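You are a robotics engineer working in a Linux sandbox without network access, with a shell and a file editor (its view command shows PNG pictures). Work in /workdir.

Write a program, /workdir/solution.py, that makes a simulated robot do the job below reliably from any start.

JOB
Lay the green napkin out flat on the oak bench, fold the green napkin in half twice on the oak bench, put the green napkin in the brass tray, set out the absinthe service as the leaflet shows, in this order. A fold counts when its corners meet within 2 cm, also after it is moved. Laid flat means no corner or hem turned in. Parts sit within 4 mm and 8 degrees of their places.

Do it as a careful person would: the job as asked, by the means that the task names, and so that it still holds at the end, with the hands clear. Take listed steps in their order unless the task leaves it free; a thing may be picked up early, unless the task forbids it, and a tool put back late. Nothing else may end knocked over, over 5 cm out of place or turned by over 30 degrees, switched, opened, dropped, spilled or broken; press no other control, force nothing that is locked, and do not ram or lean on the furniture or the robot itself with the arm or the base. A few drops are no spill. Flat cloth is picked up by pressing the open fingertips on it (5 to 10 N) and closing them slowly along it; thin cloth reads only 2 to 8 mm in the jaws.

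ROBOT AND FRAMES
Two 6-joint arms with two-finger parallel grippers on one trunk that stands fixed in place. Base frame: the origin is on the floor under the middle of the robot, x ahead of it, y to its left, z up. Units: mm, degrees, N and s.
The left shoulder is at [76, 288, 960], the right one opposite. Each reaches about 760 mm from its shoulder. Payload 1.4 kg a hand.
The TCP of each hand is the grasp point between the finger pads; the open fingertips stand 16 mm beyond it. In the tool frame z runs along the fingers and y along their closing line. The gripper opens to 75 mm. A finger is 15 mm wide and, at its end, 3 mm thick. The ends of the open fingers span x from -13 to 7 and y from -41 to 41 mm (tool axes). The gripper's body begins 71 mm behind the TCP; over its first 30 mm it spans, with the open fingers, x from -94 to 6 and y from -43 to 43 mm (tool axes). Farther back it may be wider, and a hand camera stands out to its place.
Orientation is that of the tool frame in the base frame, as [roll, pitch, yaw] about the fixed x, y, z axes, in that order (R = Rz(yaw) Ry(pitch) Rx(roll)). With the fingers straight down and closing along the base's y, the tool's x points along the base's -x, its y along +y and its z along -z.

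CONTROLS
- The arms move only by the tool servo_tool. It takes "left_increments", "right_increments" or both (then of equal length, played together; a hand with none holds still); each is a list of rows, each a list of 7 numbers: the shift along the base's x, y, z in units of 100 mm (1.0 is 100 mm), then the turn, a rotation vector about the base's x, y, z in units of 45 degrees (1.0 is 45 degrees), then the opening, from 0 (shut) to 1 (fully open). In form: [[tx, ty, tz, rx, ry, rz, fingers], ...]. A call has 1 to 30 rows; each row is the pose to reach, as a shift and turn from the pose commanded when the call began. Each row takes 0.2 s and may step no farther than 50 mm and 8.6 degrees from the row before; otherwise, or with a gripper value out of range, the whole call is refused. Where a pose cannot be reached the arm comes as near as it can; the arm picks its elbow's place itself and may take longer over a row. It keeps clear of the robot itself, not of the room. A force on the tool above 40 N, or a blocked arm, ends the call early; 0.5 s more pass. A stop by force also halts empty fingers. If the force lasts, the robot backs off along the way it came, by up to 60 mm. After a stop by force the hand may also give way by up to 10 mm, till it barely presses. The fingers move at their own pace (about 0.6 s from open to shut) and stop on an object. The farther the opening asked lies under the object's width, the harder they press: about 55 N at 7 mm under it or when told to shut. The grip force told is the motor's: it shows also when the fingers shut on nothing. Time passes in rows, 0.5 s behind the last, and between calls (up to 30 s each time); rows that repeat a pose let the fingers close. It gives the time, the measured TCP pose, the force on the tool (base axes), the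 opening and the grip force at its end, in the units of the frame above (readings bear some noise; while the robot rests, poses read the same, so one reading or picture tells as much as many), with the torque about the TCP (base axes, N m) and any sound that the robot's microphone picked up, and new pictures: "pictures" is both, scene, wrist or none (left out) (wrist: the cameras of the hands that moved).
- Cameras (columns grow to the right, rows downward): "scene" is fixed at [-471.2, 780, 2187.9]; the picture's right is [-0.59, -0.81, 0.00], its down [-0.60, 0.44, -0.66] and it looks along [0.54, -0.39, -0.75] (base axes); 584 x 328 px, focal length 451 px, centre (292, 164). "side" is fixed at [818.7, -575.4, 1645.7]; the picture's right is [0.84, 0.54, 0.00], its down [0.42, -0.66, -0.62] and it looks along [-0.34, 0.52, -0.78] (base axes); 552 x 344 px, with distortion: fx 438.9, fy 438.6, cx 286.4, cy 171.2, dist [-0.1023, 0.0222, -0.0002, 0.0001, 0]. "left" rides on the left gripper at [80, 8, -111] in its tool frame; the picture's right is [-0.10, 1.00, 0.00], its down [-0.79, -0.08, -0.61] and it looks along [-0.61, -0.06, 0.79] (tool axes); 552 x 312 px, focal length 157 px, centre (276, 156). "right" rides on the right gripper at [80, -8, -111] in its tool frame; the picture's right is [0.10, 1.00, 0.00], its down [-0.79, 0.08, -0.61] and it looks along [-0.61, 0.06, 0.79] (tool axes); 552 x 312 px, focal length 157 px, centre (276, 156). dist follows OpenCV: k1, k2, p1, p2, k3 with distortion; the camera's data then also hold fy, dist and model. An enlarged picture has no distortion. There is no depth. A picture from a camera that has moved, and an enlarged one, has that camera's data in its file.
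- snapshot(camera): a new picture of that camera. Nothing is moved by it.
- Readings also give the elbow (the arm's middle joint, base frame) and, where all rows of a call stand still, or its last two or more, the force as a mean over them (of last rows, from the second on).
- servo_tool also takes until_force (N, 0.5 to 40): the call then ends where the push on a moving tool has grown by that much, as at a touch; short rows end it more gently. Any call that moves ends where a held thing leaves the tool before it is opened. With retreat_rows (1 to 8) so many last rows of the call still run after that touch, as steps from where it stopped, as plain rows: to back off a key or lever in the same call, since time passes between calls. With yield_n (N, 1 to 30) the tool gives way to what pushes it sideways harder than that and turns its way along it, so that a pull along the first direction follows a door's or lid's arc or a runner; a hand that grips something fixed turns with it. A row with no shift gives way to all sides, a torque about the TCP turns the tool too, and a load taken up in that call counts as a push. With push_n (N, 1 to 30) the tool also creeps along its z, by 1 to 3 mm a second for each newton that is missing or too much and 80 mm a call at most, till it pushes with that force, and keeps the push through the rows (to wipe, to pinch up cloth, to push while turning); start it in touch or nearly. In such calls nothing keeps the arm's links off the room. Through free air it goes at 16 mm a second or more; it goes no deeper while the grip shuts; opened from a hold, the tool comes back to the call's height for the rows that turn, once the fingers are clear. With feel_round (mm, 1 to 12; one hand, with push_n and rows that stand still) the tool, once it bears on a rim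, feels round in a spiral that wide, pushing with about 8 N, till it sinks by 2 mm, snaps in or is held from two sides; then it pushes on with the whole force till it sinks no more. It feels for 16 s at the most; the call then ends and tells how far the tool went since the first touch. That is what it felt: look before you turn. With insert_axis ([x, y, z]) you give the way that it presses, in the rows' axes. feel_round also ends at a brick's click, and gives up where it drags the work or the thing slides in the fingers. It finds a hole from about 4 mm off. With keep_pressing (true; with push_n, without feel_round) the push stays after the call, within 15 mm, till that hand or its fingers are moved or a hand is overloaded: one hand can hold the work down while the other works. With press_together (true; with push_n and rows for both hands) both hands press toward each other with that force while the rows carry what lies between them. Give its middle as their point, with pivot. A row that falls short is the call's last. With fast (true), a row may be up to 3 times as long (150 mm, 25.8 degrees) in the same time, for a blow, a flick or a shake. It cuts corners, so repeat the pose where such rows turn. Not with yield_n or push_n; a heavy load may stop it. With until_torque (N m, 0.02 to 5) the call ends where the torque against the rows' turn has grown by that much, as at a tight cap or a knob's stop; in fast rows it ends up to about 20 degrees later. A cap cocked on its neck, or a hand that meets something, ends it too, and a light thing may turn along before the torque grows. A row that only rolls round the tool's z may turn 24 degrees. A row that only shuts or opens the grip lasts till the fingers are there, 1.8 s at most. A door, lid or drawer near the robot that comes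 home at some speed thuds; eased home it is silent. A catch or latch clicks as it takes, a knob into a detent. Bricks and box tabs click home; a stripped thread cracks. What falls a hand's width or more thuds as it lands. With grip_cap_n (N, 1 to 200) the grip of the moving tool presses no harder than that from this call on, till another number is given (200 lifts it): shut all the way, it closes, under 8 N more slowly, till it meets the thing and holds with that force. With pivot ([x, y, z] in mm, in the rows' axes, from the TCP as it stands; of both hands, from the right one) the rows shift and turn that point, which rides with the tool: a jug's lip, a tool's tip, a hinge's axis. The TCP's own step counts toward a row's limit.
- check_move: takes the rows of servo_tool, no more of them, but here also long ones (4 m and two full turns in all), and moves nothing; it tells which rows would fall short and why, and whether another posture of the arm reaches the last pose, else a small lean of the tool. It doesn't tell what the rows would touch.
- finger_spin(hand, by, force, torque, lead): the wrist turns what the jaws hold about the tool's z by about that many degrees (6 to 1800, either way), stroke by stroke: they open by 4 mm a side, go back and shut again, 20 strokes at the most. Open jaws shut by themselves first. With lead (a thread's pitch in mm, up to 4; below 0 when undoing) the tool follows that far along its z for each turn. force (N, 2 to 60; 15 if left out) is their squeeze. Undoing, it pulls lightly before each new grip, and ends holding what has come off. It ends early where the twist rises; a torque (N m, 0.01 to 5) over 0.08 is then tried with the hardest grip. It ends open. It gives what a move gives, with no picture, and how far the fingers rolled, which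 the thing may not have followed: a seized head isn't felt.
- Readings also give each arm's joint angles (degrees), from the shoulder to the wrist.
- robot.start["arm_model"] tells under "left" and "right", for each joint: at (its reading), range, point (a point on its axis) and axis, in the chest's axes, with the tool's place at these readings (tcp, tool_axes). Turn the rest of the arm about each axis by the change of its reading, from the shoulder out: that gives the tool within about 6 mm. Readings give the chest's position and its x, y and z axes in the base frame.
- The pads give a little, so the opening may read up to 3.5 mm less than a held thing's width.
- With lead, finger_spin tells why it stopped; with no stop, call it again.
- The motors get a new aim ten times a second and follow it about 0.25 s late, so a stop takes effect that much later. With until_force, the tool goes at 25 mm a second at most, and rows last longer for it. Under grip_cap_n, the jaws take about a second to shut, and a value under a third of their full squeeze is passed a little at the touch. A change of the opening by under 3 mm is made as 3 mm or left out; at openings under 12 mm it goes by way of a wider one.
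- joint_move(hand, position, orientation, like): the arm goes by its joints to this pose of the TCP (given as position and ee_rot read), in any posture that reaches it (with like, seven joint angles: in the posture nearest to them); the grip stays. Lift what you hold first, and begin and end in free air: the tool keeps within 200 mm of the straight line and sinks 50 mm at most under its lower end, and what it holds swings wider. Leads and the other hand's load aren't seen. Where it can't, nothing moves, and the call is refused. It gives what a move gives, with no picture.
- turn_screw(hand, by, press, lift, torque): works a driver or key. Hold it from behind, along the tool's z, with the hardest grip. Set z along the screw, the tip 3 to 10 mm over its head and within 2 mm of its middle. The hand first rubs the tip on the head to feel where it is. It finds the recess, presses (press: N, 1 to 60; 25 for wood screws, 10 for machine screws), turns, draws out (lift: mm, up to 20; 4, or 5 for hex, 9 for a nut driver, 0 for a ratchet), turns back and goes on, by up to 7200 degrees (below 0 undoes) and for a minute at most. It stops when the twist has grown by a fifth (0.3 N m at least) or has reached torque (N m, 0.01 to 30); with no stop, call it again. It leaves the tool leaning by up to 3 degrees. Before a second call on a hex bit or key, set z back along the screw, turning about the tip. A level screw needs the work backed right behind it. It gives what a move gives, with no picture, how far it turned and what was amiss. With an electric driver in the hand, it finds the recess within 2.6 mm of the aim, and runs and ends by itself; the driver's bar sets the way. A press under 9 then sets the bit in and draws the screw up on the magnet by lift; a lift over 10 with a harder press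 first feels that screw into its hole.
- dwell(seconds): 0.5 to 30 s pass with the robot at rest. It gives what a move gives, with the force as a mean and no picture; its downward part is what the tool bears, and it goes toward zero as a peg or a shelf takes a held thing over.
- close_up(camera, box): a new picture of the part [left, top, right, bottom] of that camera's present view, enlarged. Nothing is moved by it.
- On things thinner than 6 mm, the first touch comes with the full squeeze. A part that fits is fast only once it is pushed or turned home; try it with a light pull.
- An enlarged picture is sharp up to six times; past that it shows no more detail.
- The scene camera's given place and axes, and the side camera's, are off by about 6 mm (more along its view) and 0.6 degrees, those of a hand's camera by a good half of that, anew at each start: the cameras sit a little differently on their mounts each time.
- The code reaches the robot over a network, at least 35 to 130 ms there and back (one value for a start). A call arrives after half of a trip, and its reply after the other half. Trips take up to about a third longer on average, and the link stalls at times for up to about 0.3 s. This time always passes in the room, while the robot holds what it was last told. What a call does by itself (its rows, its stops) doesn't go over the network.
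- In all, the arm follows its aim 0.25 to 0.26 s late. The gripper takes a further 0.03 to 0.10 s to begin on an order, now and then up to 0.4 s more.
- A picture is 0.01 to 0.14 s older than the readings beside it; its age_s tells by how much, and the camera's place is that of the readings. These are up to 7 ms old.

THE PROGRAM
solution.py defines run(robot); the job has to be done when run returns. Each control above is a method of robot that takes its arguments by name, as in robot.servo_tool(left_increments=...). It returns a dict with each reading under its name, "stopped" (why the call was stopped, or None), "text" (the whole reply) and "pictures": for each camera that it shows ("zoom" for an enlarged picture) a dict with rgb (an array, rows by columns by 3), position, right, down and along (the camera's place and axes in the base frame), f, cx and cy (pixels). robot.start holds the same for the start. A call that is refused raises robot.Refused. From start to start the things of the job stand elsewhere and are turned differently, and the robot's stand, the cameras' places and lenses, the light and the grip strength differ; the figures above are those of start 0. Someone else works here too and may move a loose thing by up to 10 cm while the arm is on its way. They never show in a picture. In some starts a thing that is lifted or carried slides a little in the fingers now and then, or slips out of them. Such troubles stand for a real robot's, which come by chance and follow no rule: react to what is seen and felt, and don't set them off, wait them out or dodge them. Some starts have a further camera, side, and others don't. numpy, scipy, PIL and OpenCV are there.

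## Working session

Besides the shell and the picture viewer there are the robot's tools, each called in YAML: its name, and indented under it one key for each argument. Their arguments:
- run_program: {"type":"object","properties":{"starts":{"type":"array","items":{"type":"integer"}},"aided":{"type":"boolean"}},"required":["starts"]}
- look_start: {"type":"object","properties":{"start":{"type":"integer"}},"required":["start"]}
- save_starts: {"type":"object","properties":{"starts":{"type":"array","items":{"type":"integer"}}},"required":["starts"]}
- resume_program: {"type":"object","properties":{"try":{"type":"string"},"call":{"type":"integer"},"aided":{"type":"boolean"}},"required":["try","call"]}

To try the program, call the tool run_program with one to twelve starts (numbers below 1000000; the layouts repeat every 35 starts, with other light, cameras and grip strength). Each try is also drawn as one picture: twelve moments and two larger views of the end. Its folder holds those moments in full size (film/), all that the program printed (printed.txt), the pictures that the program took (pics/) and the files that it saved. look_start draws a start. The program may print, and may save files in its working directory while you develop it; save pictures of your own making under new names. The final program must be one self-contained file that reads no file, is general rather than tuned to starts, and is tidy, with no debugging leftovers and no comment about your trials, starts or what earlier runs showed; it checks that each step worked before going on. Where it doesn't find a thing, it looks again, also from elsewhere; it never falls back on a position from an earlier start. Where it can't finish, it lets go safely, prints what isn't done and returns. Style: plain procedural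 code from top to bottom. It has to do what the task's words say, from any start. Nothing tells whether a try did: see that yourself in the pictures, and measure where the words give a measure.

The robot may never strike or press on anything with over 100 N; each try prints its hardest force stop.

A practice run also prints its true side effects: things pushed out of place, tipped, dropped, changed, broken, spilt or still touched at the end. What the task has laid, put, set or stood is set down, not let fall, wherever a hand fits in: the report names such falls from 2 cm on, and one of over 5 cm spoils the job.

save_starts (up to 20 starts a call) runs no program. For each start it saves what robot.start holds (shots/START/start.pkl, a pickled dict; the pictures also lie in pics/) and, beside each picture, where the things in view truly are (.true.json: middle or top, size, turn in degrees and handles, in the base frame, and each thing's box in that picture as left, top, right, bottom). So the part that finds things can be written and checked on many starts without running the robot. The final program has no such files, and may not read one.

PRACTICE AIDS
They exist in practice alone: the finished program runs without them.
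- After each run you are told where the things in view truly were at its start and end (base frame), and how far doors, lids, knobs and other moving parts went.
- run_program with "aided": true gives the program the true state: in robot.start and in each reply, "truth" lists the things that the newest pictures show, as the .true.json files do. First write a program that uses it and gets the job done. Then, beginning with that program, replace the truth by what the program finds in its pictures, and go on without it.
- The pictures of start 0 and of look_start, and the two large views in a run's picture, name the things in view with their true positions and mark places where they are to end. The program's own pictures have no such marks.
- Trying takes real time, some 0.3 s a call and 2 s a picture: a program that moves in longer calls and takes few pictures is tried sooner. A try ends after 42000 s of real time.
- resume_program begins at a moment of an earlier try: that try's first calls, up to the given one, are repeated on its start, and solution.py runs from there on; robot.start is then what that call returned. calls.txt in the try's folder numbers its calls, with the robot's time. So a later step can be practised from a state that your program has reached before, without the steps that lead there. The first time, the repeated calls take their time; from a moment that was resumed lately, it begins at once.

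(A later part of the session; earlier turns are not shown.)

```bash
cd /workdir; ls; ls dev dev/src; wc -l dev/src/*.py dev/m_cloth.py; cat dev/queue.txt
```

```text
__pycache__
dev
pics
runs
shots
solution.py
start0
view
dev:
__pycache__
ba.py
ba2.py
base.py
both.py
bright.py
common.py
devlog.py
f2.py
f3.py
film.py
free.pkl
last.py
lib.py
m_cap.py
m_cloth.py
m_col.py
m_tmp.py
m_unfold.py
maps.py
mk.sh
mos.py
ortho.py
ortho2.py
osheet.py
plog.py
queue.txt
sheet.py
src
t1.py
t10.py
t11.py
t12.py
t13.py
t14.py
t15.py
t16.py
t17.py
t18.py
t19.py
t2.py
t20.py
t21.py
t22.py
t3.py
t4.py
t5.py
t6.py
t7.py
t8.py
t9.py
tr0.pkl
tr1.pkl
tr2.pkl
ts.py

dev/src:
00_head.py
10_arm.py
15_plan.py
20_cam.py
22_scene.py
25_see_cloth.py
30_cloth.py
35_fold.py
   65 dev/src/00_head.py
  285 dev/src/10_arm.py
  153 dev/src/15_plan.py
  264 dev/src/20_cam.py
   82 dev/src/22_scene.py
   98 dev/src/25_see_cloth.py
  322 dev/src/30_cloth.py
  186 dev/src/35_fold.py
   30 dev/m_cloth.py
 1485 total
```

```bash
cd /workdir/dev; cat m_cloth.py; cat devlog.py 2>/dev/null; cat mk.sh
```

```text
def begin(robot):
    wake(robot); JOB['side'] = 'side' in robot.start['pictures']
    views, fit = calibrate(); learn_bench(views)
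    for v, w in zip(views, VIEWS): w['play'] = v['play']
    JOB['front'] = front_edge(views); board, yaw, _ = find_board(views); t = robot.truth['walnut serving plank']
    JOB['posts'] = truth_posts() + pale_posts(views)
    JOB['lane'] = max(board[1] + 135 + 238, t['centre'][1] + 115 + 205)
    JOB['heap'] = outline(views)[0].mean(0); JOB['tray'] = find_tray(views)[:2]
    log('fit', fit, JOB['front'], JOB['lane'], JOB['heap'], JOB['tray']); mark('cal')
def park_tray():
    stand_back('left', 'right'); JOB['home'] = see_tray(JOB['tray'][0]); goal = parking_place(*JOB['home']); log('goal', goal)
    JOB['tray'] = slide_tray(JOB['home'], goal); mark('parked')
def folds():
    assert fold_once(four_corners(JOB['shape'])), 'fold 1 no hold'
    t = nap('strip'); corners_(t); say('strip', length(t - np.roll(t, 1, 0)).round())
    JOB['shape'] = survey(np.array([JOB['front'] + 228, JOB['lane'] + 5, BENCH]), 200); mark('strip')
    fold2()
def fold2():
    crease = fold_again(four_corners(JOB['shape'])); assert crease, 'fold 2 no hold'
    say('down', spread(nap('held')))
    if JOB['V'].get('rel'):
        set_fingers('left', JOB['V']['rel']); JOB['robot'].dwell(seconds=2); look('left', near('left', 60)); hems('open')
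        for cap in (6, 20, 200): set_fingers('left', 0, grip_cap_n=cap)
        hems('closed'); look('left', near('left', 60)); assert holds('left'), 'regrip'
    tow(crease, *JOB['tray']); say('tray', spread(nap('in tray'))); mark('in tray')
    slide_tray(see_tray(JOB['tray'][0]), JOB['home'][0]); stand_back('left'); say('home', spread(nap('home')))
def main(robot):
    V = variant(); begin(robot); JOB['V'] = V; park_tray()
    JOB['shape'] = spread_napkin(JOB['heap']); mark('flat'); say('flat at', JOB['reply']['t'])
    folds()
import pickle, time, traceback
say = print
def log(*a):
    with open('dev.txt', 'a') as f: say(*a, file=f)
print = log
class Logged:
    """dev only: records every call"""
    def __init__(self, robot):
        self._r = robot; self.start = robot.start; self.Refused = robot.Refused; self.log = [('start', {}, {k: v for k, v in robot.start.items() if k != 'pictures'}, {c: {a: b for a, b in p.items() if a != 'rgb'} for c, p in robot.start['pictures'].items()})]
        self.truth = {t['name']: t for t in robot.start.get('truth', [])}
        self.n = 0
    def __getattr__(self, name):
        def call(**kw):
            r = getattr(self._r, name)(**kw)
            self.n += 1
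            self.truth.update({t['name']: t for t in r.get('truth', [])})
            if r.get('stopped') or 'out of reach' in r.get('text', ''):
                print('!! call', self.n, r.get('stopped'), [x for x in r['text'].split('\n') if 'out of reach' in x])
            self.log.append((name, kw, {k: v for k, v in r.items() if k != 'pictures'}, {c: {a: b for a, b in p.items() if a != 'rgb'} for c, p in r.get('pictures', {}).items()}))
            self.log[-1][2]['orders'] = {h: (a['order'], a['push'], a['aim']) for h, a in ARM.items()}
            return r
        return call
VIEWS = []
_view_of = view_of
def view_of(hand, picture):
    v = _view_of(hand, picture); v['n'] = JOB['robot'].n; v['way'] = ARM[hand]['way']
    VIEWS.append({**{k: x for k, x in v.items() if k != 'rgb'}, 'raw': {a: b for a, b in picture.items() if a != 'rgb'}})
    return v
STATES = {}; T0 = time.time()
def mark(tag):
    import copy
    STATES[JOB['robot'].n] = (tag, copy.deepcopy(ARM), copy.deepcopy({k: v for k, v in JOB.items() if k not in ('robot', 'reply')}))
    print(f"== mark {tag} call {JOB['robot'].n} t={JOB['reply'].get('t')} real {time.time() - T0:.0f}")
def restore(robot, run, n):
    import glob
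    d = pickle.load(open(glob.glob(f'/workdir/runs/{run}')[0] + '/log.pkl', 'rb'))
    tag, arm, job = d['states'][n]
    ARM.update(arm); JOB.update(job); JOB['robot'] = robot; JOB['reply'] = d['reply'][n] if n in d.get('reply', {}) else robot.start; robot.n = n
    JOB.setdefault('bench', {h: np.array([4.9, -0.27, -0.33]) for h in SIDE})
    for a in ARM.values(): a.setdefault('lens', (156.8, np.array([552, 312])))
def dump():
    pickle.dump(dict(log=JOB['robot'].log, views=VIEWS, arm=ARM, states=STATES), open('log.pkl', 'wb'))
def show(hand, tag=''):
    p, R = tool(hand); a = ARM[hand]; r = JOB['reply']
    print(f"{tag} #{JOB['robot'].n} t={r['t']} {hand} p={p.round(1)} miss={(p - a['aim'][0]).round(1)} r={length(turn_of(R @ a['aim'][1].T)):.1f} F={r[hand + '_force']} open={r[hand + '_opening']} gf={r[hand + '_gripper_force']}")
def nap(tag='', cam='side'):
    cam = cam if cam in JOB['robot'].start.get('pictures', {cam: 0}) or JOB.get('side') else 'scene'
    JOB['robot'].snapshot(camera=cam); t = JOB['robot'].truth['green napkin']
    print(tag, f"#{JOB['robot'].n}", np.array(t['own_corners']).astype(int).tolist(), t['lies_open'], t['top_z'])
    return np.array(t['own_corners'])
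np.set_printoptions(precision=2, suppress=True, linewidth=160)
def run(robot):
    robot = Logged(robot); JOB['robot'] = robot
    try:
        main(robot)
    except Exception:
        log(traceback.format_exc()); say(traceback.format_exc()[-300:])
    finally:
        dump()
def out(h, p, lean, yaw=None):
    o = heading(np.array(p) - SHOULDER[h]); return (np.array(p, float), pointing(o if yaw is None else yaw, lean, o))
def top(h='left', box=((230, -120), (680, 260))):
    swing({h: (np.array([330, 130 * SIDE[h], 990.]), pointing(-15 * SIDE[h], -8))})
    return look(h)
def near(h, r=55):
    p, R = tool(h); return p + np.array([[x, y, 20] for x in (-r * .7, r * .7) for y in (-r, r)]) @ R.T
def mine(p):
    p = np.array(p, float); return p + np.radians(1.5) * np.cross(Z, p - [150, -70, 0])
def park(*hs): swing({h: out(h, (300, 300 * SIDE[h], 980), 5) for h in hs})
def unpinch(hand, place, force=4, width=60):
    axes = ARM[hand]['aim'][1]
    p = touching(place, axes, 0)
    move(hand, p + 15 * Z, free=False)
    move(hand, p + 2 * Z, step=5, free=False)
    if force: move(hand, p, push=-force * Z, free=False)
    set_fingers(hand, width, rows=10)
    lift([hand])
def corners_(c):
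    print('   sides', length(c - np.roll(c, 1, 0)).round(), 'diag', length(c[:2] - c[2:]).round(), 'h', c[:, 2] - 736)
def desc(h, p, R): return f"{h} lean {np.degrees(np.arccos(-R[2,2])):.0f} body->{heading(-R[:,2]):.0f} cam->{heading(R[:,0]):.0f} q={joints(h,p,R).round()}"
POSTS0 = [(250, -170, 32, 834), (414, -181, 30, 856), (400, -279, 18, 824)] + [(519 + (y + 259) * -.01, y + 9, 45, 790) for y in (-185, -235, -285, -335)]

_outline = outline
def outline(views, *a, **k):
    sh = _outline(views, *a, **k); low, high, cell = (170, JOB.get('lane', 125) - 300), (720, JOB.get('lane', 125) + 280), 1.5
    g = level_grid(low, high, cell, BENCH + 1)
    im = sum(np.clip(sample(v['rgb'], project(v, g)) * 1.2, 0, 255) * seen(v, g)[..., None] for v in views) / np.maximum(sum(seen(v, g) * 1. for v in views), 1)[..., None]
    im = im.astype(np.uint8)[::-1, ::-1].copy(); px = lambda p: (int((high[1] - p[1]) / cell), int((high[0] - p[0]) / cell)); tag = f"#{JOB['robot'].n}"
    if sh is not None:
        for p, gp in zip(*sh): cv2.circle(im, px(p), 0, (0, 0, 255) if gp < 3 else (0, 255, 255) if gp < 6 else (255, 255, 0) if gp < 12 else (255, 0, 0), -1)
        for c in flat_corners(sh):
            cv2.line(im, px(c['tip']), px(c['tip'] + 30 * along(c['inward'])), (255, 255, 255), 1); cv2.putText(im, f"{c['fault']:.1f}", px(c['tip']), 0, .45, (255, 255, 255), 1)
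        tag += f' area {area(sh[0]) / 370 ** 2:.2f}'
    t = JOB['robot'].truth.get('green napkin')
    if t:
        for k, c in enumerate(t['own_corners']): cv2.circle(im, px(mine(c) if JOB.get('mine') else c), 3, (255, 0, 255), 1); cv2.putText(im, f"{k}:{c[2] - 736:.0f}", np.add(px(c), (5, 14)), 0, .4, (255, 0, 255), 1)
    cv2.putText(im, tag, (3, 14), 0, .45, (255, 255, 0), 1); cv2.imwrite(f"o{JOB['robot'].n:04d}.png", im[..., ::-1])
    return sh
def variant():
    """dev only: pops the next variant from a queue file"""
    import fcntl
    with open('/workdir/dev/queue.txt', 'r+') as f:
        fcntl.flock(f, fcntl.LOCK_EX); lines = f.read().strip().split('\n'); f.seek(0); f.truncate(); f.write('\n'.join(lines[1:]))
    print('VARIANT', lines[0], time.strftime('%H:%M:%S')); return eval('dict(' + lines[0] + ')')
def spread(t): return f"spread {cdist(t, t).max():.0f} horiz {cdist(t[:, :2], t[:, :2]).max():.0f}"
def truth_posts():
    T = JOB['robot'].truth; posts = []
    for name, t in T.items():
        if 'foot_top_z' not in t or name in ('absinthe board',): continue
        c, (a, b), top = np.array(t['centre']), t['size'][:2], t['foot_top_z'][1]
        if t.get('tilt', 0) > 45 and name != 'carafe stopper': posts.append((c[0], c[1], max(t['size']) / 2 + 8, top))
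        elif max(a, b) < 70: posts.append((c[0], c[1], max(a, b) / 2 + 5, top))
        elif name == 'walnut serving plank': posts += [(*(c + k * along(t['yaw']))[:2], 45, 790) for k in (-75, -25, 25, 75)]
        elif name != 'brass tray': posts += [(*(c + i * a / 2 * along(t['yaw']) + j * b / 2 * along(t['yaw'] + 90))[:2], 15, top) for i in np.linspace(-1, 1, 7) for j in np.linspace(-1, 1, 7) if max(abs(i), abs(j)) == 1]
    return posts
def hems(tag):
    t = nap(tag); log('   hems', length(t - fingertips('left')).round(), spread(t)); return t
#!/bin/bash
# dev build: src/*.py + devlog.py + main(robot) from stdin -> solution.py ; also lib.py for offline use
cd /workdir/dev; cat src/*.py | grep -v '#dev$' > lib.py; cat src/*.py devlog.py - > /workdir/solution.py; python3 -m py_compile /workdir/solution.py lib.py
```

```bash
cd /workdir/dev/src; cat 00_head.py 10_arm.py
```

```text
"""Spreads and folds the napkin, puts it in the tray and sets out the absinthe service.

Lengths are in mm, angles in degrees, places in the base frame.
"""
import cv2
import numpy as np
from scipy import ndimage
from scipy.optimize import least_squares
from scipy.spatial.distance import cdist
from scipy.spatial.transform import Rotation
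from scipy.stats import theilslopes

X, Y, Z = STILL = np.eye(3)
BENCH = 735.0
ARM = {}
JOB = {}


class Unfinished(Exception):
    """A step that could not be brought to its end."""


# ---------------------------------------------------------------- geometry

def unit(v):
    v = np.asarray(v, float)
    return v / np.maximum(np.linalg.norm(v, axis=-1, keepdims=True), 1e-12)


def length(v):
    return np.linalg.norm(v, axis=-1)


def turn(vector):
    """The rotation matrix of a rotation vector in degrees."""
    return Rotation.from_rotvec(np.radians(vector)).as_matrix()


def turn_of(matrix):
    return np.degrees(Rotation.from_matrix(matrix).as_rotvec())


def heading(v):
    return np.degrees(np.arctan2(v[1], v[0]))


def along(angle):
    angle = np.radians(angle)
    return np.stack([np.cos(angle), np.sin(angle), np.zeros_like(angle)], -1)


def wrap(angle, period=360):
    return (angle + period / 2) % period - period / 2


def at_height(point, z):
    return np.array([point[0], point[1], z], float)


def pointing(yaw=0.0, lean=0.0, lean_to=None):
    """Tool axes: fingers down and closing across `yaw`, their tips leant out towards `lean_to`."""
    axis = along((yaw if lean_to is None else lean_to) - 90)
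    return turn(axis * lean) @ turn(Z * yaw) @ np.diag([-1.0, 1.0, -1.0])


# ---------------------------------------------------------------- arm model

SIDE = {"left": 1.0, "right": -1.0}
SHOULDER = {hand: np.array([60.0, 300.0 * side, 960.0]) for hand, side in SIDE.items()}
UPPER_ARM, FOREARM, FOREARM_BEND, WRIST = 264.0, 252.2, 13.76, 74.0
HAND = np.array([44.0, 0.0, 166.3])
RANGE = np.array([[-148, 173], [-88, 118], [22, 175], [-88, 88], [2, 178], [-118, 118]], float)
SAG = np.array([0, 0.02, 0.04, 0.17, 0.3, 0])
BACKLASH = np.array([0.14, 0.1, 0.0, 0.12, 0.04, 0.08])
DRAG = np.array([1.0, 0.3, 0.3, 0.06, 0.08, 0.1])
STIFFNESS = np.radians([80, 80, 80, 10, 10, 10])
FULL_OPENING = 75.0


def other_hand(hand):
    return "left" if hand == "right" else "right"


def link_angles(q):
    return np.radians([q[..., 1], q[..., 1] + q[..., 2] - FOREARM_BEND, q[..., 1] + q[..., 2] + q[..., 3]])


def forward(hand, q):
    """Place and axes of the tool for one set of joint angles, or for many."""
    side, q = SIDE[hand], np.asarray(q, float)
    yaw = np.radians(-side * q[..., 0])
    upper, fore, wrist = link_angles(q)
    out = 20 + UPPER_ARM * np.sin(upper) + FOREARM * np.sin(fore) + WRIST * np.sin(wrist)
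    up = UPPER_ARM * np.cos(upper) + FOREARM * np.cos(fore) + WRIST * np.cos(wrist)
    axes = Rotation.from_euler("ZYX", np.stack([yaw, wrist, np.radians(side * (90 - q[..., 4]))], -1)).as_matrix()
    axes = axes @ turn(-side * q[..., 5:] * Z)
    return SHOULDER[hand] + np.stack([out * np.cos(yaw), out * np.sin(yaw), up], -1) + axes @ HAND, axes


def joints(hand, place, axes):
    """The joint angles for a tool pose; out of reach, the elbow comes out overstretched."""
    side = SIDE[hand]
    wrist = place - axes @ HAND - SHOULDER[hand]
    yaw = heading(wrist)
    x, _, z = (turn(Z * -yaw) @ axes).T
    pitch = np.arctan2(z[0], z[2]) % (2 * np.pi)
    out, up = length(wrist[:2]) - 20 - WRIST * np.sin(pitch), wrist[2] - WRIST * np.cos(pitch)
    stretch = (out ** 2 + up ** 2 - UPPER_ARM ** 2 - FOREARM ** 2) / (2 * UPPER_ARM * FOREARM)
    bend = np.arccos(np.clip(stretch, -1, 1))
    shoulder = np.degrees(np.arctan2(out, up) - np.arctan2(FOREARM * np.sin(bend), UPPER_ARM + FOREARM * np.cos(bend)))
    elbow = np.degrees(bend - max(0, stretch - 1)) + FOREARM_BEND
    normal = np.array([np.cos(pitch), 0, -np.sin(pitch)])
    return np.array([-side * yaw, shoulder, elbow, np.degrees(pitch) - shoulder - elbow,
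                     90 + side * np.degrees(np.arcsin(np.clip(z[1], -1, 1))),
                     side * np.degrees(np.arctan2(x @ np.cross(normal, z), x @ normal))])


def leeway(hand, place, axes):
    """How many degrees the tightest joint has left at this pose; below 0 it is out of reach."""
    q = joints(hand, place, axes) - ARM[hand]["offset"]
    return min((q - RANGE[:, 0]).min(), (RANGE[:, 1] - q).min())


def weight_on_joints(hand, q):
    """The torques (N m) that the arm's own weight puts on its joints."""
    upper, fore, wrist = np.sin(link_angles(q))
    tilt = np.radians(q[4] - 90)
    on_wrist = wrist * (1.05 + 0.62 * np.cos(tilt)) + 0.07 * np.cos(link_angles(q)[2]) * np.cos(np.radians(q[5]))
    on_elbow = on_wrist + 5.44 * fore
    return np.array([0, on_elbow + 8.93 * upper, on_elbow, on_wrist, -0.62 * np.sin(tilt) * -np.cos(link_angles(q)[2]), 0])


def push_on_joints(hand, q):
    """The torques (N m) that the motors need for the force that the tool is to exert."""
    return ARM[hand]["push"] @ slopes(hand, q)[:3] * np.degrees(0.001)


def slack(hand, q, way):
    """How far the links stand from their motors by sag and backlash, after moving that way."""
    weight = weight_on_joints(hand, q) - push_on_joints(hand, q)
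    return SAG * weight + BACKLASH * np.tanh((weight - DRAG * way) / (0.6 * DRAG))


def friction(hand, q):
    """How far each motor's order has to lead it, to move it backward and to move it forward."""
    usual = np.array([0.42, 0.35 + 0.11 * abs(weight_on_joints(hand, q)[1]), 0.95, 0.8, 0.8, 0.75])
    return ARM[hand]["friction"] * [-usual, usual]


# ---------------------------------------------------------------- moving

def read_pose(hand, reply):
    return np.array(reply[hand + "_position"]), Rotation.from_euler("xyz", reply[hand + "_ee_rot"], degrees=True).as_matrix()


def slopes(hand, q):
    """The tool's shift and turn for a degree of each joint."""
    (place, axes), (places, all_axes) = forward(hand, q), forward(hand, q + 0.01 * np.eye(6))
    return np.c_[places - place, turn_of(all_axes @ axes.T)].T / 0.01


def read_joints(hand, reply):
    """The motors' angles, from their own readings and the reading of the tool's pose together."""
    q = np.delete(reply[hand + "_joint angles"], 2)
    (place, axes), (read_place, read_axes) = forward(hand, q), read_pose(hand, reply)
    noise = np.array([0.12] * 3 + [0.04] * 3)
    table = slopes(hand, q) / noise[:, None]
    return q + np.linalg.solve(table.T @ table + np.eye(6) / 0.035 ** 2, table.T @ (np.r_[read_place - place, turn_of(read_axes @ axes.T)] / noise))


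def take_readings(reply):
    JOB["reply"] = reply
    for hand, arm in ARM.items():
        q = read_joints(hand, reply)
        step = q - arm["motors"]
        arm["way"] = np.clip(arm["way"] + np.where(abs(step) > 0.06, step, 0) / 0.16, -1, 1)
        arm["motors"], arm["opening"] = q, reply[hand + "_opening"]
    return reply


def wake(robot):
    """Sets up what is known of the arms before they have moved."""
    JOB.clear()
    JOB["robot"] = robot
    for hand in SIDE:
        model, camera = robot.start["arm_model"][hand], robot.start["pictures"][hand]
        axes = turn(turn_of(np.array(model["tool_axes"]).T))
        place = np.array(model["tcp"]) + robot.start["chest position"]
        q = read_joints(hand, robot.start)
        ARM[hand] = dict(motors=q, order=q, way=np.zeros(6), offset=np.zeros(6), aim=(place, axes), push=np.zeros(3), friction=np.ones((2, 6)),
                         grip=robot.start[hand + "_opening"], mount_error=np.zeros(6), lens=(camera["f"], np.array(camera["rgb"].shape[1::-1])),
                         mount=(axes.T @ (camera["position"] - place), axes.T @ camera_axes(camera)))
    take_readings(robot.start)


def true_joints(hand):
    arm = ARM[hand]
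    return arm["motors"] + arm["offset"] + slack(hand, arm["motors"], arm["way"])


def tool(hand):
    """Where the tool truly is."""
    return forward(hand, true_joints(hand))


def send(orders, grips, rest=3, **options):
    """Plays joint orders with their openings, for one hand or both, and rests so many rows. Returns the last reply."""
    robot, count = JOB["robot"], max(len(order) for order in orders.values()) + rest
    orders = {hand: np.array([ARM[hand]["order"], *order] + [order[-1]] * (count - len(order))) for hand, order in orders.items()}
    grips = {hand: np.array([ARM[hand]["grip"], *grip] + [grip[-1]] * (count - len(grip))) for hand, grip in grips.items()}
    parts = np.ones(count)
    limit = 2.9 if options.get("fast") else 0.96
    for hand, order in orders.items():
        places, axes = forward(hand, order)
        parts = np.max([parts, length(np.diff(places, axis=0)) / 50 / limit,
                        length(turn_of(axes[1:] @ axes[:-1].transpose(0, 2, 1))) / 8.6 / limit], axis=0)
    times = np.concatenate([k + np.arange(1, n + 1) / n for k, n in enumerate(np.ceil(parts).astype(int))])
    for first in range(0, len(times), 30):
        rows = {}
        for hand, arm in ((hand, ARM[hand]) for hand in orders):
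            table = np.c_[orders[hand], grips[hand]]
            table = np.stack([np.interp(times[first:first + 30], np.arange(count + 1), column) for column in table.T], 1)
            (place, axes), (places, all_axes) = forward(hand, arm["order"]), forward(hand, table[:, :6])
            rows[hand + "_increments"] = np.c_[(places - place) / 100, turn_of(all_axes @ axes.T) / 45,
                                               np.clip(table[:, 6] / FULL_OPENING, 0, 1)].tolist()
            arm["order"], arm["grip"] = table[-1, :6], table[-1, 6]
        reply = take_readings(robot.servo_tool(**rows, **options))
        if reply["stopped"] or "out of reach" in reply["text"]:
            for hand in orders:
                ARM[hand].update(order=ARM[hand]["motors"], aim=tool(hand), push=np.zeros(3))
            reply["stopped"] = reply["stopped"] or "out of reach"
            break
    return reply


def lead_of(hand):
    """By how much each motor's order lies ahead of it against the friction."""
    arm = ARM[hand]
    return arm["order"] - arm["motors"] - push_on_joints(hand, arm["motors"]) / STIFFNESS


def orders_for(hand, path, push=None):
    """The motor orders that take the links along a path of true joint angles, leading the friction.

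    The force that the tool exerts changes evenly to `push` on the way.
    """
    arm = ARM[hand]
    last, lead, way = true_joints(hand), lead_of(hand), arm["way"]
    orders = []
    for q, arm["push"] in zip(path, np.linspace(arm["push"], arm["push"] if push is None else push, len(path) + 1)[1:]):
        moves = abs(q - last) > 0.07
        way = np.where(moves, np.sign(q - last), way)
        lead = np.clip(np.where(moves, 9 * way, lead), *friction(hand, q))
        last = np.where(moves, q, last)
        order = q - arm["offset"] - slack(hand, q, way) + lead + push_on_joints(hand, q) / STIFFNESS
        orders.append(np.clip(order, RANGE[:, 0] - [0, 0, 4, 0, 0, 0], RANGE[:, 1] - 1))
    return orders


def line(start, end, step, count=None):
    """Poses along a straight line, the start left out."""
    spin = turn_of(end[1] @ start[1].T)
    count = count or max(1, int(np.ceil(max(length(end[0] - start[0]) / step, length(spin) / min(7.0, step / 3)))))
    return [(start[0] + (end[0] - start[0]) * k, turn(spin * k) @ start[1]) for k in np.arange(1, count + 1) / count]


def drive(paths, grip=None, push=None, free=True, **options):
    """Takes each hand through its true joint angles, one set a row, easing into the last.

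    A move that ends in free air tells how much friction the joints have.
    """
    starts = {hand: true_joints(hand) for hand in paths}
    paths = {hand: np.array([starts[hand], *path]) for hand, path in paths.items()}
    paths = {hand: [*path[1:-1], *(path[-1] - np.outer([0.45, 0.15, 0], path[-1] - path[-2]))] for hand, path in paths.items()}
    reply = send({hand: orders_for(hand, path, push) for hand, path in paths.items()},
                 {hand: [ARM[hand]["grip"] if grip is None else grip] * len(path) for hand, path in paths.items()}, **options)
    for hand, path in paths.items():
        travel = path[-1] - [starts[hand], *path][-5:][0]
        if free and not reply["stopped"]:
            share = np.where([travel < -0.7, travel > 0.7], np.clip(lead_of(hand) / friction(hand, path[-1]), 0.6, 1.5), 1)
            ARM[hand]["friction"] = np.clip(ARM[hand]["friction"] * share ** 0.4, 0.45, 1.9)
    return reply


def follow(paths, grip=None, **options):
    """Takes each hand through its list of true tool poses, one a row."""
    for hand, path in paths.items():
        ARM[hand]["aim"] = path[-1]
    return drive({hand: [joints(hand, *pose) for pose in path] for hand, path in paths.items()}, grip, **options)


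def move(hand, *stops, step=35, grip=None, **options):
    """Straight lines through stops, each a place or a (place, axes) pair."""
    path = [ARM[hand]["aim"]]
    for stop in stops:
        path += line(path[-1], stop if isinstance(stop, tuple) else (np.asarray(stop, float), path[-1][1]), step)
    return follow({hand: path[1:]}, grip, **options)


def settle(hand, within=1.0, tries=4):
    """Brings the joints that stuck short of the aim up to it anew, from above. Returns the miss."""
    goal = joints(hand, *ARM[hand]["aim"])
    for _ in range(tries):
        q = true_joints(hand)
        effect = slopes(hand, q) * (goal - q) * np.array([1, 1, 1, 1.2, 1.2, 1.2])[:, None]
        if length(effect.sum(1)) < within:
            break
        stuck = length(effect.T) > min(0.45 * within, 0.9 * length(effect.T).max())
        end = np.where(stuck, goal, q)
        back = end - stuck * np.where([0, 1, 1, 1, 0, 0], [0, 1, 1, -1, 0, 0], np.sign(goal - q))
        drive({hand: [back, back, back, (back + end) / 2, end]})
    return length(tool(hand)[0] - ARM[hand]["aim"][0])


def set_fingers(hands, opening, rows=1, **options):
    """Opens or shuts the fingers over so many rows while the arms keep their orders."""
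    hands = [hands] if isinstance(hands, str) else hands
    return send({hand: [ARM[hand]["order"]] * rows for hand in hands},
                {hand: list(np.linspace(ARM[hand]["grip"], opening, rows + 1)[1:]) for hand in hands}, **options)


# Balls, each a middle in the tool's axes and a radius, that cover the hand but for its fingertips.
HAND_BALLS = np.array([[-44, 0, -235, 84], [-44, 0, -166, 62], [-44, 0, -112, 42], [30, 0, -135, 22], [85, 0, -118, 30]]
                      + [[x, y, z, radius] for y in (-30, 30) for x, z, radius in ((-78, -87, 22), (-44, -87, 24), (-10, -87, 22), (-55, -55, 18),
                                                                                  (-20, -50, 24), (-12, -20, 18))], float)


def balls(hand, place, axes):
    """Balls that cover the hand and the forearm."""
    q = joints(hand, place, axes)
    upper, fore, _ = link_angles(q)
    out = along(-SIDE[hand] * q[0])
    elbow = SHOULDER[hand] + (20 + UPPER_ARM * np.sin(upper)) * out + UPPER_ARM * np.cos(upper) * Z
    forearm = elbow + np.outer(np.linspace(0, FOREARM, 5), np.sin(fore) * out + np.cos(fore) * Z)
    return np.r_[np.c_[place + HAND_BALLS[:, :3] @ axes.T, HAND_BALLS[:, 3]], np.c_[forearm, np.full(5, 60)]]


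def clearance(poses, posts=None):
    """The least room that the arms have, from each other, the trunk, the bench and these posts (x, y, radius, top)."""
    parts = [balls(hand, *pose) for hand, pose in poses.items()]
    every = np.concatenate(parts)
    posts = JOB.get("posts", []) if posts is None else posts
    room = min((length(np.maximum(every[:, [0, 2]] - (135, 823), 0)) - 75).min(), (every[:, 2] - every[:, 3]).min() - BENCH)
    if len(posts):
        posts = np.array(posts)
        gaps = np.maximum([cdist(every[:, :2], posts[:, :2]) - posts[:, 2], every[:, 2:3] - posts[:, 3]], 0)
        room = min(room, (np.hypot(*gaps) - every[:, 3:]).min())
    if len(parts) == 2:
        room = min(room, (cdist(parts[0][:, :3], parts[1][:, :3]) - parts[0][:, 3:] - parts[1][:, 3]).min())
    return room
```

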